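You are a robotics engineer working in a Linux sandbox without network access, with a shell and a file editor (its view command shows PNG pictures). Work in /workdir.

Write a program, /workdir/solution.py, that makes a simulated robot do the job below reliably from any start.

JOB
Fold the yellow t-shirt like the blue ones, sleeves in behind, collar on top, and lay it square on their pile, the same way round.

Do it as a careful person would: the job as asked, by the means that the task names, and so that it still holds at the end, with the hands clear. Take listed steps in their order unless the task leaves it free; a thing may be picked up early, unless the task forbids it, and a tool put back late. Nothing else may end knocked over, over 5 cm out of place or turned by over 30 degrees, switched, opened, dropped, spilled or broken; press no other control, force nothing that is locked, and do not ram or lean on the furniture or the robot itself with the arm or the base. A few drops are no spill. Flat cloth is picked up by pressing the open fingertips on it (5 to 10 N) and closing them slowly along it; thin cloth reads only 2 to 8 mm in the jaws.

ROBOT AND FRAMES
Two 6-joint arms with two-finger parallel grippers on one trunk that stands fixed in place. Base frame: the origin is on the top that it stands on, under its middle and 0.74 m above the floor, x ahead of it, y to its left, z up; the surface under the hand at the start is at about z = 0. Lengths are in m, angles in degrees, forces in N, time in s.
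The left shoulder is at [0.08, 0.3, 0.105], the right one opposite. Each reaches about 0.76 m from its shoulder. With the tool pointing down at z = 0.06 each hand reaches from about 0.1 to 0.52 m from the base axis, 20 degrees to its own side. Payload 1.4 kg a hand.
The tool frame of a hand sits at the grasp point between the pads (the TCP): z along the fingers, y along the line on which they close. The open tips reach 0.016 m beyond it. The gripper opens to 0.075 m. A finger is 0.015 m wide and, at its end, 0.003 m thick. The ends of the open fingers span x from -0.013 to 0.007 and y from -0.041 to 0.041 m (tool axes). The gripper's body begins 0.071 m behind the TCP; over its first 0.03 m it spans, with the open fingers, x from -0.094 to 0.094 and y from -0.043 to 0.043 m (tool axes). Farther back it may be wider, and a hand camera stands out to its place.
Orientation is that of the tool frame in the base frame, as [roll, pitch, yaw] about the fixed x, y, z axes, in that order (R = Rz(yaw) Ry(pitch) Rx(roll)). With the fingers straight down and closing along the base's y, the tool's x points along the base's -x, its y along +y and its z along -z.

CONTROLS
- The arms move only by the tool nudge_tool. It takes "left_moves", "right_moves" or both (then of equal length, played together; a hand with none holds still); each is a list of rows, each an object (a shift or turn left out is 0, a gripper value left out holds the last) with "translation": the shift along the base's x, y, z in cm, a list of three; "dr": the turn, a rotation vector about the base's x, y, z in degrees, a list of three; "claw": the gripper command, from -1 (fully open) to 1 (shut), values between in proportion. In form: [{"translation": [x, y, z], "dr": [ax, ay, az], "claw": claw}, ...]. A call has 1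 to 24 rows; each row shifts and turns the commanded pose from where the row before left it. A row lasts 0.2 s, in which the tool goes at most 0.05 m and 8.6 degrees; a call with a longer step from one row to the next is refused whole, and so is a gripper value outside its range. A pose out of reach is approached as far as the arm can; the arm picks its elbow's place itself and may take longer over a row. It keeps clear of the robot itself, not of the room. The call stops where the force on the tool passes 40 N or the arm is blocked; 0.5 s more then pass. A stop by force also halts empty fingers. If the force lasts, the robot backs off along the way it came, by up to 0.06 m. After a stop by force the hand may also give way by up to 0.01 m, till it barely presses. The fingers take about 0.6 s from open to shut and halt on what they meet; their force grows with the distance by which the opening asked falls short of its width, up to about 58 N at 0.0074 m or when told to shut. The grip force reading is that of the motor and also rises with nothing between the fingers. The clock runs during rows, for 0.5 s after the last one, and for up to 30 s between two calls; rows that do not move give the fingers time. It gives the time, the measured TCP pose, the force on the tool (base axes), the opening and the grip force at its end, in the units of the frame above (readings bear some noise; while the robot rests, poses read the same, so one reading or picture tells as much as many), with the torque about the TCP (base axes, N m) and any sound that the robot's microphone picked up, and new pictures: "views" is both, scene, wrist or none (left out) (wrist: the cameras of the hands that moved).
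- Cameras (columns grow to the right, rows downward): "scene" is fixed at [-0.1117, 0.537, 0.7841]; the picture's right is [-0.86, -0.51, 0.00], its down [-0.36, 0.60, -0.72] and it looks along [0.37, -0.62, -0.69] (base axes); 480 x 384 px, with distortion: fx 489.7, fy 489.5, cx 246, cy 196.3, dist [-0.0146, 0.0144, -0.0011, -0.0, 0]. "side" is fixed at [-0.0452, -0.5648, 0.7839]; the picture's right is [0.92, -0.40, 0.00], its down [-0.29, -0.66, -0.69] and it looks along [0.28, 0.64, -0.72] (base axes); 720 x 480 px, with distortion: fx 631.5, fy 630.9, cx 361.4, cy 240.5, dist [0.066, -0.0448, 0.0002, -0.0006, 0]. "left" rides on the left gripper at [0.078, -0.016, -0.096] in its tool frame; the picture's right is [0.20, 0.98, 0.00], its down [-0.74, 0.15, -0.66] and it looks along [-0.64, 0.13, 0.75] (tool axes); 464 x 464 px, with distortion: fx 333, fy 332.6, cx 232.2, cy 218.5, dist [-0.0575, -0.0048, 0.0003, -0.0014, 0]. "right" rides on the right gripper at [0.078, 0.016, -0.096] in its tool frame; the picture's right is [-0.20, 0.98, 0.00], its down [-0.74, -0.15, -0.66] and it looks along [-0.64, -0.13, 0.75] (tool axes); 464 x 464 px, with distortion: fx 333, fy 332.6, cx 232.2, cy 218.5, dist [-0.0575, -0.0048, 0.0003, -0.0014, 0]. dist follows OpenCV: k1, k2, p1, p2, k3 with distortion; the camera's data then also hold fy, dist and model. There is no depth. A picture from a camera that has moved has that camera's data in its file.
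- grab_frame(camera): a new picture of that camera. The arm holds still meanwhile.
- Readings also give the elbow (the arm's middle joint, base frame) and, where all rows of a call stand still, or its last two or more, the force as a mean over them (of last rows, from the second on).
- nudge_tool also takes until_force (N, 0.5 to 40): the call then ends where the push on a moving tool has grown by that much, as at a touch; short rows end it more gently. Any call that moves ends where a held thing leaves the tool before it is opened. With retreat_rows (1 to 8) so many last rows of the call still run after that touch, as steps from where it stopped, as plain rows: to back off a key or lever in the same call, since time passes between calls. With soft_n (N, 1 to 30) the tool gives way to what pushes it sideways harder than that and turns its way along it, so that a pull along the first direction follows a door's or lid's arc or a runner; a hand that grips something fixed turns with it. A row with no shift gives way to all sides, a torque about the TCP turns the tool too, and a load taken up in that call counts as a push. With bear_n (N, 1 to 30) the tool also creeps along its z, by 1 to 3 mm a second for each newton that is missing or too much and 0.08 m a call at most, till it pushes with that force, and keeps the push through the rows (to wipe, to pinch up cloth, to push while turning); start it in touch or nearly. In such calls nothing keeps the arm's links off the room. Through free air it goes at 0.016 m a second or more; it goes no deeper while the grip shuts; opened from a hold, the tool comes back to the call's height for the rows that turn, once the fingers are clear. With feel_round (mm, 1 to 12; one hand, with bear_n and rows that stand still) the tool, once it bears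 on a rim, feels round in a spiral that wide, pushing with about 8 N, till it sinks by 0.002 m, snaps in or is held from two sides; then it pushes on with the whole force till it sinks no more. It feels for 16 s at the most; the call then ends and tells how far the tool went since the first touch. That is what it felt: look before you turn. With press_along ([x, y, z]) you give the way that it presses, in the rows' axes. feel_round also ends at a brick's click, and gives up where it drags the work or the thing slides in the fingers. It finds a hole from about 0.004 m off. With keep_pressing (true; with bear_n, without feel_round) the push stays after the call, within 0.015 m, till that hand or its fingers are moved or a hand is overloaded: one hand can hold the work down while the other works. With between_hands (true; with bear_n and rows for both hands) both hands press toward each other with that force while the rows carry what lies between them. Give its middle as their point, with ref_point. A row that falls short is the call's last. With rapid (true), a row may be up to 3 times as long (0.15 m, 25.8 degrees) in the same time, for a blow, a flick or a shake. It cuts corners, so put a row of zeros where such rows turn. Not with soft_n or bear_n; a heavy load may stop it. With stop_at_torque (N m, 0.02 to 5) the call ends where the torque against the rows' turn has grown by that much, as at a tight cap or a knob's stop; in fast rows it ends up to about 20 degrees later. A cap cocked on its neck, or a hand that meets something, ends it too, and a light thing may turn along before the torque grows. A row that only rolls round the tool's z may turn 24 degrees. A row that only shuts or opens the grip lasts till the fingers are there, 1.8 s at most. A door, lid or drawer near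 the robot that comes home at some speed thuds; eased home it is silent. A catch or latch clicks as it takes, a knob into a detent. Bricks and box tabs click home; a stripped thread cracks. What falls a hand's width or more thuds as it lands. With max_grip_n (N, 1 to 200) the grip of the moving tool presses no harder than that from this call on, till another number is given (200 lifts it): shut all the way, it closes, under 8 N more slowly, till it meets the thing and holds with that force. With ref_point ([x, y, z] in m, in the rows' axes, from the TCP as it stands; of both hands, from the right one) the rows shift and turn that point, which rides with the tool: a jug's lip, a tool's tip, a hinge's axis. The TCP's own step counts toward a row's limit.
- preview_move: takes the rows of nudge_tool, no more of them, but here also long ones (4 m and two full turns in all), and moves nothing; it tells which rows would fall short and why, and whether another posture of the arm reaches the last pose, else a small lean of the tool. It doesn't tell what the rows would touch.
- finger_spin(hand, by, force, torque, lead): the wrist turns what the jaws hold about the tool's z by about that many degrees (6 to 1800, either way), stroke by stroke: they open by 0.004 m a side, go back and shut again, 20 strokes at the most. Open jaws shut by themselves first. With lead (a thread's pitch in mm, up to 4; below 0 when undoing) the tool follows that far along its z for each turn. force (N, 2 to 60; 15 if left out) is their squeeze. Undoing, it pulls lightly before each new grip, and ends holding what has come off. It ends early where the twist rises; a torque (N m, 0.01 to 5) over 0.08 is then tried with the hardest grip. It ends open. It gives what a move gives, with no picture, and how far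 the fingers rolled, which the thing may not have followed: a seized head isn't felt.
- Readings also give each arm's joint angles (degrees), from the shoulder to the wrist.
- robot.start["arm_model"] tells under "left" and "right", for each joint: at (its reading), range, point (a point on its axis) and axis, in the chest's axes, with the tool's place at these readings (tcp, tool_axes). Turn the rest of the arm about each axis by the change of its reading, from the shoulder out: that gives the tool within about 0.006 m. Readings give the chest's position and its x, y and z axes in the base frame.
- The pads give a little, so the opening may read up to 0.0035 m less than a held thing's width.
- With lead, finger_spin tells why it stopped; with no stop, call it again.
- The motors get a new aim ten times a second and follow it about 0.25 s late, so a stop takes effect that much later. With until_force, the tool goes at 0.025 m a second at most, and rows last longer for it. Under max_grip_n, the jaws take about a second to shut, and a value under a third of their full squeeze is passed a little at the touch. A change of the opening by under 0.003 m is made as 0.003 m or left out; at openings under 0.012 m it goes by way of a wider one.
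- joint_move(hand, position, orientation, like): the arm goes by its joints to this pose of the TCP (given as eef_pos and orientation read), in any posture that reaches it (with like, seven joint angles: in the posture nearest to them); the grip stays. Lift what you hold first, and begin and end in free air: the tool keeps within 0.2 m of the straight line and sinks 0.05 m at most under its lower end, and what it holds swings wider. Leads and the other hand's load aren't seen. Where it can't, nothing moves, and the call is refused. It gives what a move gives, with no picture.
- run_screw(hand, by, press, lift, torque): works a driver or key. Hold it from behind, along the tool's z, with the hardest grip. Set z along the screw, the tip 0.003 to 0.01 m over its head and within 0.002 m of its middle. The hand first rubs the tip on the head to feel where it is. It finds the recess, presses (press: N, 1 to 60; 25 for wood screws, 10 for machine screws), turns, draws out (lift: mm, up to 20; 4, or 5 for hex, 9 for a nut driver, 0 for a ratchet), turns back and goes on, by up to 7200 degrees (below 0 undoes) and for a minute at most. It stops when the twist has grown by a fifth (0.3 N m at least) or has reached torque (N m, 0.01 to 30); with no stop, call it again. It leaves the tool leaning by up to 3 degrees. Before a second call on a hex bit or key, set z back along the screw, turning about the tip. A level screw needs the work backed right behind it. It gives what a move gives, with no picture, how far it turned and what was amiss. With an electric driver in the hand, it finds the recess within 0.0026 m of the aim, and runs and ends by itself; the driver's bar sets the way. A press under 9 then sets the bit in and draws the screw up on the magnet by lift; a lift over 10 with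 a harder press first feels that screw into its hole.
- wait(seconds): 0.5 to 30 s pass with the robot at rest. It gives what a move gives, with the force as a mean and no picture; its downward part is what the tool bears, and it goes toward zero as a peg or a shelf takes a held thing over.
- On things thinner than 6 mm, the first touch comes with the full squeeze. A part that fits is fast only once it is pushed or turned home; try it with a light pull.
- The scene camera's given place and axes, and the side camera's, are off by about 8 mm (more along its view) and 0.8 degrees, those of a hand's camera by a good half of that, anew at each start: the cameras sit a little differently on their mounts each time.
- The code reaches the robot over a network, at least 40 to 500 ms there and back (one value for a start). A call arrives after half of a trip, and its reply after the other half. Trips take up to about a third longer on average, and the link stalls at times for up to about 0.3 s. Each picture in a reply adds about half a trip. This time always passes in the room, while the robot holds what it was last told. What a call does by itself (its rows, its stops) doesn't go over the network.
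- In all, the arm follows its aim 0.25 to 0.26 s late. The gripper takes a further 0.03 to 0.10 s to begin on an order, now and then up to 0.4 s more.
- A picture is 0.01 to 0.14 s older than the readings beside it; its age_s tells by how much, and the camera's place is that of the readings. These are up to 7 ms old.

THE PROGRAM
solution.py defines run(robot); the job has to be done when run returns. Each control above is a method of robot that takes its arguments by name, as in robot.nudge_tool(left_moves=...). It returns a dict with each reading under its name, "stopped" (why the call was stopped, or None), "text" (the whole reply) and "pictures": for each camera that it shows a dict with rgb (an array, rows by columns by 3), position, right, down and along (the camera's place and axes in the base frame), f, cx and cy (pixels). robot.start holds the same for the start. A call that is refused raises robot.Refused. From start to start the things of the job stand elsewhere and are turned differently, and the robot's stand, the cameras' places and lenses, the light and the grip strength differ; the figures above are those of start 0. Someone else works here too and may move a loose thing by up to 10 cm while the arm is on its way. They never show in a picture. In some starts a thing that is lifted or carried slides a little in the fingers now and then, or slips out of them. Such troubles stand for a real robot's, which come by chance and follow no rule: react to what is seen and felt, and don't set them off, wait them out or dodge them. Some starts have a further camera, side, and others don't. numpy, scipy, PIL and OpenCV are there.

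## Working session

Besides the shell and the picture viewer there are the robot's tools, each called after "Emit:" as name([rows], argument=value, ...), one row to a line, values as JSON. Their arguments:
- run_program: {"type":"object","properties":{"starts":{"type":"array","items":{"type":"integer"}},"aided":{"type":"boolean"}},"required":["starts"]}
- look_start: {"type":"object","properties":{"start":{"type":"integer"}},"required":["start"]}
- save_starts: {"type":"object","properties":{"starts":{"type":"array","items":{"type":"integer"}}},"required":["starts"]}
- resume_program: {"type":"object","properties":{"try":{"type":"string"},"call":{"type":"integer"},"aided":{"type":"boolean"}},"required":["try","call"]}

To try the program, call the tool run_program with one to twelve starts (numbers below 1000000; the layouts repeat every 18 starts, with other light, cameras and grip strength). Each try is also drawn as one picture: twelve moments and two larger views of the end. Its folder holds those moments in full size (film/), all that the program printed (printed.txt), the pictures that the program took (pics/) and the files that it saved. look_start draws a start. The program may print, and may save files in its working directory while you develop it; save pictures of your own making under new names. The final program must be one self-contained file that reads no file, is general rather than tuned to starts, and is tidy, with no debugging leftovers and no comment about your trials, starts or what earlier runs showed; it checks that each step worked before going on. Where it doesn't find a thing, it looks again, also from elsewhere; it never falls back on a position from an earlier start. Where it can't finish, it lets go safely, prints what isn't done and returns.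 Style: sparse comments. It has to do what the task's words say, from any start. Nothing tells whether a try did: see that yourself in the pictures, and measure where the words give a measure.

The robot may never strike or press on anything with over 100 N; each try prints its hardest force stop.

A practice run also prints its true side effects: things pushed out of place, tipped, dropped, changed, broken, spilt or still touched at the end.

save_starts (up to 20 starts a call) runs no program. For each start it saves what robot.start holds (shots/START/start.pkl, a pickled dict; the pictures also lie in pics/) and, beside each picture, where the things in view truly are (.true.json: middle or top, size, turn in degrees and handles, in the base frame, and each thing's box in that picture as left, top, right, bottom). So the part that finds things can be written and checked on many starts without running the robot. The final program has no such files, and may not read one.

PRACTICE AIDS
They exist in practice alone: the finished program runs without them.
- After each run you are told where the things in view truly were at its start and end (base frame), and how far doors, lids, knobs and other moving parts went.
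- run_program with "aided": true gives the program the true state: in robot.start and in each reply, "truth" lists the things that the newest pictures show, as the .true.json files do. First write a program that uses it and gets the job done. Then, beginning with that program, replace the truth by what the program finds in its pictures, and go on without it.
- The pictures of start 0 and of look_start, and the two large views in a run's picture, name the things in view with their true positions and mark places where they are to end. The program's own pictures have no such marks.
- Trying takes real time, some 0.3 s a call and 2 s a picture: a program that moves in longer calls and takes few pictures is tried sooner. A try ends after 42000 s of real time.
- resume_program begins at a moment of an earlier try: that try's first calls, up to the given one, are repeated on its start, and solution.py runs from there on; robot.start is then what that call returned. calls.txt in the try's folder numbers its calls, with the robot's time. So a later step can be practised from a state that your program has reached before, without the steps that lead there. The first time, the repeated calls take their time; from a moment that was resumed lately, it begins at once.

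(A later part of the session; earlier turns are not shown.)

```bash
cd /workdir; ls; wc -l src/*.py; cat mk2.sh; cat dev/ed.py
```

```text
__pycache__
dev
mk.sh
mk2.sh
pics
runs
shots
solution.py
src
start0
v
   163 src/a_kin.py
   364 src/b_plan.py
   343 src/c_cam.py
   273 src/d_rig.py
   227 src/e_shirt.py
   179 src/f_room.py
   520 src/g_job.py
  2069 total
#!/bin/sh
cd /workdir; if [ $# -gt 0 ]; then cat src/[a-y]*.py dev/devlog.py "$@" > solution.py; else cat src/*.py > solution.py; fi; python3 -m py_compile solution.py
def sub(f,a,b,n=1):
    s=open(f).read(); assert s.count(a)>=1,(f,a); assert n==0 or s.count(a)==n,(f,a,s.count(a)); open(f,'w').write(s.replace(a,b))
def between(f,a,b,new):
    s=open(f).read(); i=s.index(a); j=s.index(b,i) if b else len(s); open(f,'w').write(s[:i]+new+s[j:])
A,B,C,D,E,R,G=['/workdir/src/%s.py'%n for n in 'a_kin b_plan c_cam d_rig e_shirt f_room g_job'.split()]
```

```bash
cd /workdir; cat src/g_job.py
```

```text
# The job: spread the t-shirt face down, fold in both sides, fold it in half and lay it on the pile.

MOST_MOVES = 90


class Untidy(Exception):
    """The cloth doesn't lie as the next step needs it, so it has to be spread anew."""


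def assignments(grasps, *later):
    """The ways to share the grasps among the hands, the easiest first."""
    stations = [([g.held for g in grasps], [g.inward for g in grasps]), *later]
    costs = {hands: sum(holding_cost(hands, *s) for s in stations)
             + sum(dist(g.held, foot(h)[:2]) for h, g in zip(hands, grasps)) for hands in choices(len(grasps))}
    return [{h: grasps[hands.index(h)] for h in HANDS if h in hands}
            for hands in sorted(costs, key=costs.get) if costs[hands] < min(costs.values()) + 20]


def expected_pair(frame, apart, deeper=0.):
    return [Grasp(frame((x, deeper)), frame.v) for x in (-apart / 2, apart / 2)]


def expected_tips(shirt, s):
    return [Grasp(shirt(own), unit(shirt.direction(inward - (.6 * s, 0)))) for own, inward in (POINTS['hem', s], POINTS['cuff', s])]


def side_by_side(pair, costs):
    """The ways to share a pair of grasps among the hands, the easier first."""
    return [dict(zip(HANDS, pair[::s])) for cost, s in sorted(zip(costs, (1, -1))) if cost < 250]


def sliding_path(grasps, shift, turn, pivot):
    return [{h: (at(pivot + t * shift + rotated(g.pinched - pivot, t * turn), z), rotated(g.inward, t * turn))
             for h, g in grasps.items()} for t, z in zip((.25, .5, .75, 1), (.022, .022, .022, .012))]


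class Job:
    def __init__(self, robot):
        self.rig = Rig(robot)
        self.room = self.shape = self.grasps = self.kept = None
        self.place = np.array([.3, 0])
        self.anchors, self.released, self.shunned = [], [], []
        self.moves = self.misses = self.drapes = self.lays = self.repeats = self.pulls = 0

    def observe(self, radius=.28, *heights):
        rig = self.rig
        views = rig.look(dist(GRID, self.place) < radius)
        for _ in range(6):
            shape = Shape(rig, views, *heights)
            if shape.area < .01:
                region = rig.table
            elif len(views) == 2:
                region = shape.depth > -.04
            elif shape.hidden.sum() > 25 and len(views) < 8:
                region = morph(shape.hidden, cv2.MORPH_DILATE, .025)
            else:
                break
            views += rig.look(region, views)
        else:
            raise Unfinished('the yellow t-shirt was not found')
        if self.follow_pile(views):
            shape = Shape(rig, views, *heights)
        self.shape, self.place = shape, shape.middle
        shape.deeper = .006 * min(self.misses, 2)
        shape.shun(self.shunned)
        note(self, views, shape)

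    def follow_pile(self, views):
        """Measures the pile anew if enough of it shows, and looks again if it seems to have been moved."""
        rig = self.rig
        for again in (True, False):
            seen = Pile(views, rig.table, rig.pile)
            astray = (seen.mask & (abs(rig.pile.outside(GRID) - .085) < .05)).sum() * CELL ** 2 > .001
            log('PILE score %.2f' % seen.score, 'astray' * bool(astray), 'moved', rig.pile.frame.own(seen.middle), 'turn %.0f' % np.degrees(wrap(angle(seen.way) - angle(rig.pile.way))))
            if seen.score < .22 and not astray:
                return False
            if not again or seen.apart(rig.pile) < .02:
                break
            views = views + rig.look(np.minimum(seen.outside(GRID), rig.pile.outside(GRID)) < .04, views)
        rig.pile = seen
        if seen.apart(self.room.pile) > .02:
            self.room = Room(rig)
        return True

    def feasible(self, options, release):
        """The hands, path and postures of the first option that the arms can reach."""
        for grasps, path in options:
            Q = self.rig.plan(grasps, path, release)
            if Q is not None:
                return grasps, path, Q
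        return None

    def perform(self, plan, release=SWEEP, pace=.025, turn_back=False):
        """Carries out the plan, if there is one."""
        if plan is None:
            return False
        if self.moves >= MOST_MOVES:
            raise Unfinished('the t-shirt could not be folded neatly and stacked')
        self.grasps, path, Q = plan
        self.moves += 1
        self.kept = self.rig.handle(tuple(self.grasps), Q, release, pace, turn_back)
        if self.kept is None:
            self.misses += 1
            self.shunned += [g.edge for g in self.grasps.values()] * (self.misses > 1)
        else:
            self.misses, self.shunned = 0, []
            self.released = [path[-1][h][0][:2] for h in self.kept]
        return True

    def act(self, options, release=SWEEP, **manner):
        return self.perform(self.feasible(options, release), release, **manner)

    def leeway(self):
        """A factor on all tolerances, which grows as the moves run out."""
        return 1 + hinge(self.moves / MOST_MOVES - .5)

    def shuns(self, grasps):
        return sum(dist(g.edge, p) < .03 for g in grasps for p in self.shunned)

    # Spreading.

    def laying_path(self, grasps, span, length, frame):
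        """Lifts the cloth till it hangs free, then draws it down onto the table."""
        held = [g.held for g in grasps.values()]
        middle, half = np.mean(held, 0), (held[0] - held[-1]) / 2
        turn, jaws, twists = laying_turns(grasps, frame)
        start = frame((0, length + .02))
        top, low = length + .03 + .6 * self.rig.ground(start, .06), .05 + self.rig.ground(middle)
        stops = [(middle + (start - middle) * t ** 1.5, low + (top - low) * min(1, 1.25 * t), t)
                 for t in np.linspace(0, 1, 6)[1:]]
        stops += [(start + (frame((0, .045)) - start) * t, top + (.035 - top) * t, 1) for t in np.linspace(0, 1, 6)[1:]]
        slant, path = -span / 2 * (frame.u @ frame.v) * at(frame.v, 1), []
        for m, z, t in stops:
            arm = at(heading(angle(half) + turn * t) * (dist(half, 0) * (1 - t) + span / 2 * t)) + t * min(z / .15, 1) * slant
            path.append({h: (at(m, z) + SIDE[h] * arm, rotated(g.inward, twists[h] * t)) for h, g in grasps.items()})
        return path + [{h: (at(frame((SIDE[h] * (span / 2 - .005 * (span > 0)), 0)), .01), jaws[h]) for h in grasps}]

    def lay(self, grasps, span, length, frame):
        """Lays the cloth down in this frame, if the arms can reach."""
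        if not self.act([(grasps, self.laying_path(grasps, span, length, frame))], pace=.04):
            return False
        if self.kept and length > .2:
            self.place, self.pulls = frame((0, length / 2)), 0
        if self.kept is not None:
            self.drapes = self.drapes + 1 if len(grasps) == len(self.kept) == 1 else 0
        return True

    def lay_out(self, grasps, span, length):
        """Lays the cloth where both hands can get at its corners."""
        frames = lay_frames()
        cost = self.room.floor(frames, lattice(max(.17, .85 * span), .01, length))
        cost += 1.5 * dist(frames((0, length / 2)), (.27, 0))
        pairs = [[(s * (span / 2 + .02), 0), (s * .115, .275)] for s in (1, -1)] if span else [[(0, 0), (0, length)]]
        for pair in pairs:
            cost += easiest(([frames(p) for p in pair], [None] * 2))
            cost += sum(self.room.crowding(frames(p), .08) for p in pair) / 4 / len(pairs)
        log('LAY', 'span %.3f cost %.1f' % (span, cost.min()))
        return any(self.lay(hands, span, length, frames[i]) for hands in assignments(grasps)
                   for i in best_frames(frames, cost + laying_cost(frames, hands, span, length), 25))

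    def pinching_cost(self, found):
        grasps = [g for g, _, _ in found]
        return easiest(([g.held for g in grasps], [g.inward for g in grasps])) + 10 * self.shuns(grasps) + sum(
            doubt + 30 * self.rig.hazard(g.edge, g.inward) ** 2
            + (2 + 3 * self.lays) * any(dist(g.edge, p) < .06 for p in self.released) for g, _, doubt in found)

    def just_held(self, found):
        return all(any(dist(g.edge, p) < .06 for p in self.released) for g, _, _ in found)

    def hang_by_side(self, lie, insistence):
        """Hangs the t-shirt from one side's hem corner and cuff, and lays it down, face down if it can."""
        sites, plans, slant = self.room.sites, [], heading(np.radians((17, 17, 14.5, 19.5)[self.lays % 4]))
        for s in (1, -1):
            found = [lie.grasp((name, s)) for name in ('hem', 'cuff')]
            again = all(found) and self.just_held(found)
            if not all(found) or again and self.repeats:
                continue
            (first, hem, _), (second, cuff, _) = found
            span, base = dist(hem, cuff) + .025, self.room.costs - self.room.costs.min() + self.pinching_cost(found) + 15 * again
            for (awkward, grasps), flip in product(zip((0, 12), assignments([first, second])), (1, -1)):
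                shirts = Frame(sites.origin, flip * sites.u, sites.v)
                line = unit(cuff - hem) * (1 if grasps['left'] is second else -1)
                frames = Frame(shirts((hem + cuff) / 2), shirts.direction(line), shirts.direction(slant * (-s, 1)))
                cost = base + awkward + laying_cost(frames, grasps, span, .41) + insistence * (flip * lie.face() > 0)
                plans += [(cost[i], grasps, span, frames[i], [(p, shirts[i](p)) for p in (hem, cuff)], again, sites[i], flip)
                          for i in best_frames(frames, cost, 60)]
        for cost, grasps, span, frame, anchors, again, site, flip in sorted(plans, key=lambda plan: plan[0])[:12]:
            log('SIDE LAY cost %.1f span %.3f face' % (cost, span), lie.face(), 'then', flip * lie.face(), *[a[0] for a in anchors], 'site', site(CENTRE), np.degrees(angle(site.v)).round(), 'slant %.1f again %d' % (np.degrees(angle(slant)), again))
            if cost < 140 and self.lay(grasps, span, .41, frame):
                self.anchors, self.repeats = anchors * (self.kept == HANDS), again * (self.repeats + 1)
                return True
        self.repeats = 0
        return False

    def draw_out(self, lie, flat):
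        """Lifts an edge of the outspread t-shirt, pulls it taut and draws the t-shirt a little way by it."""
        plans, shirt, room = [], lie.frame, self.room
        drag, aside, turn = (g.ravel() for g in np.meshgrid(np.arange(.03, .17, .02), (-.3, 0, .3), np.linspace(-1.5, 1.5, 5)))
        for names, out in EDGES:
            found = [lie.grasp(name, .3) for name in names]
            if not all(found):
                continue
            (first, a, _), (second, b, _) = found
            middle, far, span = (a + b) / 2, CENTRE - .12 * out, dist(a, b) + .022
            pulls = drag[:, None] * (shirt.direction(out) + aside[:, None] * shirt.direction(across(out)))
            edges = upright(lie.place(far) + shirt.direction(middle - far) + pulls, rotated(shirt.v, turn * drag))
            shirts = upright(edges(-middle), edges.v)
            gain = sum(np.clip(lie.lack(name), 0, 1.6) ** 2 for name in names) + (1 - lie.size) @ abs(out) / .06
            base = (np.minimum(*room.folding_costs(shirts)) - room.costs.min()) / (1 if flat else 2)
            base += (30 * self.just_held(found) - 25 * gain) * (not flat)
            base += 1.2 * hinge(room.unevenness(shirts) - room.unevenness(shirt))
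            base += sum(room.crowding(edges(t * (b - a)), .03) for t in (-.25, 0, .25))
            base += self.pinching_cost([(g, p, 0) for g, p, _ in found]) + drag * (150 + 200 * abs(aside) + 50 * abs(turn))
            for awkward, grasps in zip((0, 12), assignments([first, second])):
                line = unit(b - a) * (1 if grasps['left'] is second else -1)
                frames = Frame(edges.origin, edges.direction(line), edges.direction(-out))
                cost = base + awkward + laying_cost(frames, grasps, span, .14)
                plans += [(cost[i], grasps, span, frames[i], shirts[i](CENTRE), names, gain, drag[i], aside[i], turn[i]) for i in best_frames(frames, cost, 40)]
        for cost, grasps, span, frame, place, names, *more in sorted(plans, key=lambda plan: plan[0])[:5]:
            log('PULL cost %.1f span %.3f' % (cost, span), names[1], 'gain, drag, aside, turn', np.array(more))
            if cost < (90 if flat else 65 if lie.roughness() < 1.7 else 40) and self.lay(grasps, span, .14, frame):
                self.place = place
                return True
        return False

    def hang_by_pair(self, lie):
        """Hangs the t-shirt from two known points, such that one side's hem corner and cuff come to lie free."""
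        options = []
        for found in combinations([g for g in map(lie.grasp, POINTS) if g], 2):
            (first, a, _), (second, b, _) = found
            normal = across(unit(b - a))
            free = max(min(exposure(POINTS[name, s][0], normal, (a - CENTRE) @ normal) for name in ('hem', 'cuff'))
                       for s in (1, -1))
            cost = self.pinching_cost(found) + 12 * self.just_held(found)
            if dist(a, b) > .22 and free > .012 and cost < 25:
                length = abs((OUTLINE - a) @ normal).max()
                options.append((cost - 100 * min(free, .05), [first, second], min(dist(a, b) + .015, .43), length))
        log('PAIR', len(options))
        return any(self.lay_out(*option[1:]) for option in sorted(options, key=lambda o: o[0])[:2])

    def hang_by_tips(self):
        """The end that hangs lowest is a corner, and what hangs lowest from a corner is the one opposite."""
        shape, released = self.shape, self.released
        cost = .3 * shape.bluntness + .004 * np.minimum(*(reach_cost(h, shape.rim) for h in HANDS))
        if len(released) == 1:
            ends = [shape.grasp(cost + s * dist(shape.rim, released[0])) for s in (1, -1)]
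            length = dist(ends[0].edge, ends[1].edge)
            log('TIPS', 'length %.3f' % length)
            if length > (.35 if self.drapes > 1 else .395) and self.pinching_cost([(g, 0, 0) for g in ends]) < 30:
                if self.lay_out(ends, min(length - .003, .43), .27):
                    return True
            if self.drapes < 3:
                cost = cost - dist(shape.rim, released[0])
            else:
                released, self.drapes = [g.edge for g in ends], 0
        if len(released) == 2:
            aside = abs((shape.rim - released[0]) @ across(unit(released[1] - released[0])))
            cost = cost - aside + sum(hinge(.12 - dist(shape.rim, p)) for p in released)
        cost = cost + 10 * (self.rig.hazard(shape.rim, shape.inward) >= 1)
        for _ in range(6):
            grasp = shape.grasp(cost)
            if cost.min() < 5 and self.lay_out([grasp], 0, .44):
                return True
            cost = cost + (dist(shape.rim, grasp.edge) < .05)
        return False

    def hang_by_middle(self):
        """Picks the cloth up with both fingers on it, which leaves what lies under it in place."""
        rig, points = self.rig, self.shape.points
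        cost = .003 * np.minimum(*(reach_cost(h, points) for h in HANDS)) - lookup(self.shape.depth, points)
        p = points[(cost + hinge(.04 - abs(rig.pile.outside(points)))).argmin()]
        level = rig.ground(p) - .006 * (1 + min(self.misses, 2))
        log('MIDDLE')
        return any(self.lay_out([Grasp(p - .009 * d, d, level, 0)], 0, .4) for d in (across(unit(p)), unit(p)))

    def spread(self):
        """Works on till the t-shirt lies flat and face down where it can be folded."""
        self.lays, self.pulls, roughness = 0, 0, np.inf
        while True:
            lie, self.anchors = Lie(self.shape, self.anchors), []
            log('LIE area %.3f error %.1f flap %.2f wrinkles %.0f rough %.2f size' % (self.shape.area, 1000 * lie.error, lie.flap, 1000 * self.shape.wrinkles, lie.roughness()), lie.size, 'at', lie.frame(CENTRE), np.degrees(angle(lie.frame.v)).round(), 'print', self.shape.print is not None, 'face', lie.face())
            roughness, before = lie.roughness(), roughness
            flat, known = roughness < self.leeway() + .05 * max(self.lays - 1, 1), lie.known and self.lays < 6
            outspread = lie.face() < 0 and lie.unfolded and self.shape.area > .093 and lie.error < .012
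            first = outspread and flat and self.first_side(lie)
            if first:
                return lie, first
            if known and outspread and self.pulls < (5 if roughness < before else 3) and self.draw_out(lie, flat):
                self.pulls += self.kept is not None
            elif known and self.hang_by_side(lie, 80 if roughness < 1.3 else 20 + 15 * self.lays):
                self.lays += self.kept is not None
            elif known and self.hang_by_pair(lie):
                self.lays += self.lays > 0
            elif self.hang_by_tips() or self.hang_by_middle():
                self.lays = min(self.lays, 2)
            else:
                raise Unfinished('the yellow t-shirt is out of reach')
            self.observe()

    # Folding.

    def folding_path(self, grasps, on, normal, height, arch):
        """Takes the grasped points over a line to their mirror images."""
        path = []
        for t in np.linspace(0, 1, 7)[1:]:
            path.append({})
            for h, g in grasps.items():
                d, goal = (g.held - on) @ normal, mirrored(g.inward, 0, normal)
                jaws = rotated(g.inward, t * wrap(angle(goal) - angle(g.inward), np.pi)) if t < 1 else goal
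                z = self.rig.ground(g.held) * (1 - t) + height + arch * d * np.sin(np.pi * t)
                path[-1][h] = at(g.held - t * (2 * d + g.slack) * normal, z), jaws
        return path

    def side_tips(self, shirt, size, s, first=True):
        """Pinches at the hem corner and cuff of one side, as far as they lie beyond the line of its fold."""
        tips = []
        for name, out in (('hem', (s * .85, -.53)), ('cuff', (s * .96, .27))):
            own, inward = POINTS[name, s]
            g = self.shape.grasp_tip(shirt(own * size), shirt.direction(out), .055, -.6 * s * shirt.u)
            g.slack = first * .6 * np.clip(s * (own + BITE * inward - shirt.own(g.held))[0], 0, .03)
            found = shirt.own(g.edge)
            if s * found[0] > FOLD + .02 and dist(found, own * size) < .06 if first else s * found[0] > FOLD + .03:
                tips.append(g)
        return tips

    def side_options(self, shirt, s, tips, second):
        hem, collar = CREASES[second]
        on, normal = shirt((s * hem, 0)), unit(shirt.direction((s * STRIP, hem - collar)))
        ends = [mirrored(g.held, on, normal) for g in tips], [mirrored(g.inward, 0, normal) for g in tips]
        return ((hands, self.folding_path(hands, on, normal, .011 + .007 * second, .9)) for hands in assignments(tips, ends))

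    def towing_options(self, how, pair):
        for grasps in side_by_side(pair(how.towed, PAIR), self.room.towing_costs(how)):
            yield grasps, sliding_path(grasps, -abs(how.shift) * how.towed.v, 0, how.towed.origin)

    def doubling_options(self, how, pair):
        for grasps in side_by_side(pair(how.collar, PAIR, .006), self.room.doubling_costs(how)):
            yield grasps, self.folding_path(grasps, how.collar((0, how.line)), -how.collar.v, .022, .7)

    def halving_plan(self, strip, length, pair):
        """The easiest way to fold the strip in half such that the pile can be reached afterwards, and its first move."""
        ways = [Halving(strip, length, shift) for shift in Halving.SHIFTS]
        for how in sorted(ways, key=self.room.halving_cost)[:6]:
            log('HALVING %.2f cost %.0f' % (how.shift, self.room.halving_cost(how)))
            plan = (self.feasible(self.carrying_options(how.packet, PACKET[1], expected_pair), WITHDRAW)
                    and self.feasible(self.doubling_options(how, expected_pair if how.shift else pair), WITHDRAW))
            if plan and how.shift:
                plan = self.feasible(self.towing_options(how, pair), WITHDRAW)
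            if plan:
                return how, plan
        return None, None

    def first_side(self, lie):
        """The side to fold in first, best the one last held; 0 if the t-shirt can't be folded from where it lies."""
        shirt = lie.frame
        held = min((1, -1), key=lambda s: min((dist(shirt((s * .15, .15)), p) for p in self.released), default=0))
        log('FOLDING COST', np.round(self.room.folding_costs(shirt)), 'held', held, 'best %.0f' % self.room.costs.min())
        for cost, s in sorted((cost + 8 * (s != held), s) for cost, s in zip(self.room.folding_costs(shirt), (1, -1))):
            tips = self.side_tips(shirt, lie.size, s)
            if (cost < self.room.costs.min() + 55 + 15 * self.lays and len(tips) == 2
                    and self.feasible(self.side_options(shirt, s, tips, False), SWEEP)
                    and (self.can_fold(shirt, -s) or self.sliding_plan(shirt, -s, 250, expected_pair)[1])):
                return s
        self.room.avoid(shirt)
        return 0

    def can_fold(self, shirt, side):
        if side:
            return self.feasible(self.side_options(shirt, side, expected_tips(shirt, side), True), SWEEP)
        return self.halving_plan(shirt, STRIP, expected_pair)[1]

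    def sliding_plan(self, shirt, side, limit, pair):
        """A slide after which the next fold can be reached and costs less than the limit, and its move."""
        for cost, how in sorted(self.room.slides(shirt, side), key=lambda option: option[0])[:6]:
            if cost < limit:
                log('SLIDE cost %.0f limit %.0f side %d by %d' % (cost, limit, side, how.s), shirt.own(shirt.origin + how.shift), 'turn %.2f' % how.turn)
                grasps = pair(side_edge(shirt, how.s), HOLDS)
                ends = [how.goal(shirt.own(g.held)) for g in grasps], [how.goal.u] * 2
                plan = self.feasible(((hands, sliding_path(hands, how.shift, how.turn, shirt(CENTRE)))
                                      for hands in assignments(grasps, ends)), WITHDRAW)
                if plan and self.can_fold(how.goal, side):
                    return how, plan
        return None, None

    def slide(self, shirt, side, limit):
        """Draws the t-shirt to where the next fold is easier. Gives its new frame, or None."""
        how, plan = self.sliding_plan(shirt, side, limit, self.shape.grasp_pair)
        if not self.perform(plan, WITHDRAW, turn_back=True):
            return None
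        log('SLID')
        shirt = how.goal if self.kept == HANDS else shirt
        self.place = shirt(CENTRE)
        return shirt

    def follow(self, shirt, kept):
        """The t-shirt's frame, shifted so that a part of its rim that wasn't handled lies on the rim again."""
        frames, moved = nearby(shirt(CENTRE), shirt.v, .04, .15)
        misfit = np.mean([np.log1p((lookup(self.shape.depth, frames(p - CENTRE)) / .006) ** 2) for p in kept], 0)
        best = (misfit + 4 * moved).argmin()
        log('FOLLOW', shirt.own(frames.origin[best]) - CENTRE, 'turn %.2f misfit %.2f' % (frames.v[best] @ shirt.u, misfit[best]))
        if misfit[best] > 1.2:
            raise Untidy('the t-shirt has shifted')
        return centred(frames.origin[best], frames.v[best])

    def fold_side(self, shirt, size, s, second):
        folds = 0
        for tries in range(7):
            tips, rim = self.side_tips(shirt, size, s, not folds), shirt.own(self.shape.rim[::5])
            if folds and not tips:
                return shirt
            log('FOLD SIDE', s, [shirt.own(g.edge) for g in tips])
            plan = self.feasible(self.side_options(shirt, s, tips, second), SWEEP) if 0 < folds < 4 or len(tips) == 2 and not folds else None
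            slid = second and not folds and self.slide(shirt, s, (self.room.next_cost(shirt, s) if plan else 250) - 25 * tries)
            if not slid:
                if not self.perform(plan):
                    break
                folds, rim = folds + (self.kept is not None), rim[s * rim[:, 0] < .05]
            self.observe(.26, .008)
            shirt = self.follow(slid or shirt, rim)
        raise Untidy('a side is not folded in')

    def fold_in_half(self, way):
        for tries in range(7):
            box = Box(self.shape, way)
            log('BOX', box.size, 'filled %.2f jut %.3f crooked %.3f wrinkles %.0f' % (box.filled, box.jut, box.crooked, 1000 * self.shape.wrinkles), 'rough %.2f' % box.unevenness())
            if box.size[1] < .3:
                return Box(self.shape, -box.way)
            if box.unevenness() > self.leeway():
                break
            how, plan = self.halving_plan(box.frame, box.size[1], self.shape.grasp_pair)
            slid = self.slide(box.frame, 0, self.room.halving_cost(how) - 25 * tries if plan else 250)
            if not slid:
                if not self.perform(plan, WITHDRAW, turn_back=True):
                    break
                log('TOW' if how.shift else 'HALF')
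                if self.kept:
                    self.place = box.middle + how.shift * box.way if how.shift else how.packet((0, PACKET[1] / 2))
            way = (slid or box.frame).v
            self.observe(.18, .014)
        raise Untidy('the t-shirt is not folded in half')

    def fold(self, lie, first):
        shirt = self.fold_side(lie.frame, lie.size, first, False)
        shirt = self.fold_side(shirt, lie.size, -first, True)
        return self.fold_in_half(shirt.v)

    # Stacking.

    def carrying_path(self, grasps, end, target, length):
        """Peels the folded edge up till the cloth hangs free, then draws it down onto the pile."""
        held = np.array([g.pinched for g in grasps.values()])
        ends = np.array([target(end.own(p)) for p in held])
        turn, middle, last = swing(held[0] - held[1], ends[0] - ends[1]), held.mean(0), ends.mean(0)
        top, hang = Pile.HEIGHT, length - .011 - end.own(middle)[1]
        lifted, start, high = middle + .8 * hang * end.v, last + (hang + .035) * target.v, top + hang + .035
        stops = [(middle + (lifted - middle) * t ** 1.3, .02 + (high - .02) * t, 0) for t in (.25, .5, .75, 1)]
        stops += [(lifted + (start - lifted) * t, high, t) for t in (.2, .4, .6, .8, .96, 1)]
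        stops += [(last + (v + .005) * target.v, top + v, 1) for v in np.linspace(hang + .02, .045, 4)]
        path = [{h: (at(m + rotated(p - middle, turn * t), z), rotated(end.v, turn * t)) for h, p in zip(grasps, held)}
                for m, z, t in stops]
        return path + [{h: (at(p, top + .018), target.v) for h, p in zip(grasps, ends)}]

    def carrying_options(self, packet, length, pair):
        target = self.rig.pile.berth(length - .004)
        for (cost, s), apart in product(sorted(zip(self.room.carrying_costs(packet), (1, -1))), (.008, .002)):
            grasps = dict(zip(HANDS, pair(packet, PAIR + apart)[::s]))
            log('BY fold', s, 'cost %.0f' % cost)
            if cost < 250:
                yield grasps, self.carrying_path(grasps, packet, target, length)

    def carry(self, box):
        """Takes the folded cloth to the pile, if it is neat."""
        rig = self.rig
        for _ in range(5):
            report(self, box)
            if box.roughness(PACKET - (.016, 0)) > 1.6 * self.leeway():
                break
            region = rig.pile.outside(GRID) < .05
            views = rig.look(region)
            self.follow_pile(views + rig.look(region, views))
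            log('CARRY')
            if not self.act(self.carrying_options(box.frame, box.size[1], self.shape.grasp_pair), WITHDRAW, turn_back=True):
                break
            if self.kept == HANDS:
                return
            self.observe(.16, .014)
            box = Box(self.shape, box.way)
        raise Untidy('the folded t-shirt was not brought to the pile')

    def inspect(self):
        """Checks that the cloth lies neatly and square on the pile."""
        self.place = self.rig.pile.middle
        self.observe(.15, .01, .066)
        pile = self.rig.pile
        box = Box(self.shape, pile.way)
        turn = abs(wrap(angle(box.way) - angle(pile.way)))
        edges = abs(pile.frame.own(box.middle)) + abs(box.size * (1 + .5 * turn) - PACKET) / 2
        faults = (edges.max() / .022, turn / .17, pile.outside(self.shape.rim).max() / .022, box.roughness(PACKET),
                  box.collar_fault())
        report(self, box, 'mis %.2f' % max(faults), np.round(faults, 2))
        if max(faults) > self.leeway():
            raise Untidy('the folded t-shirt does not lie neatly on the pile')

    def work(self):
        shape = Shape(self.rig, self.rig.survey())
        self.room, self.place = Room(self.rig), shape.middle if shape.area else self.place
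        self.observe(.2)
        while True:
            try:
                self.carry(self.fold(*self.spread()))
                return self.inspect()
            except Untidy as why:
                log('UNTIDY', why)
                self.moves += 1
                if self.moves > MOST_MOVES - 10:
                    raise Unfinished(why)
                self.released, self.drapes = [], 0
                self.observe(.22)
```

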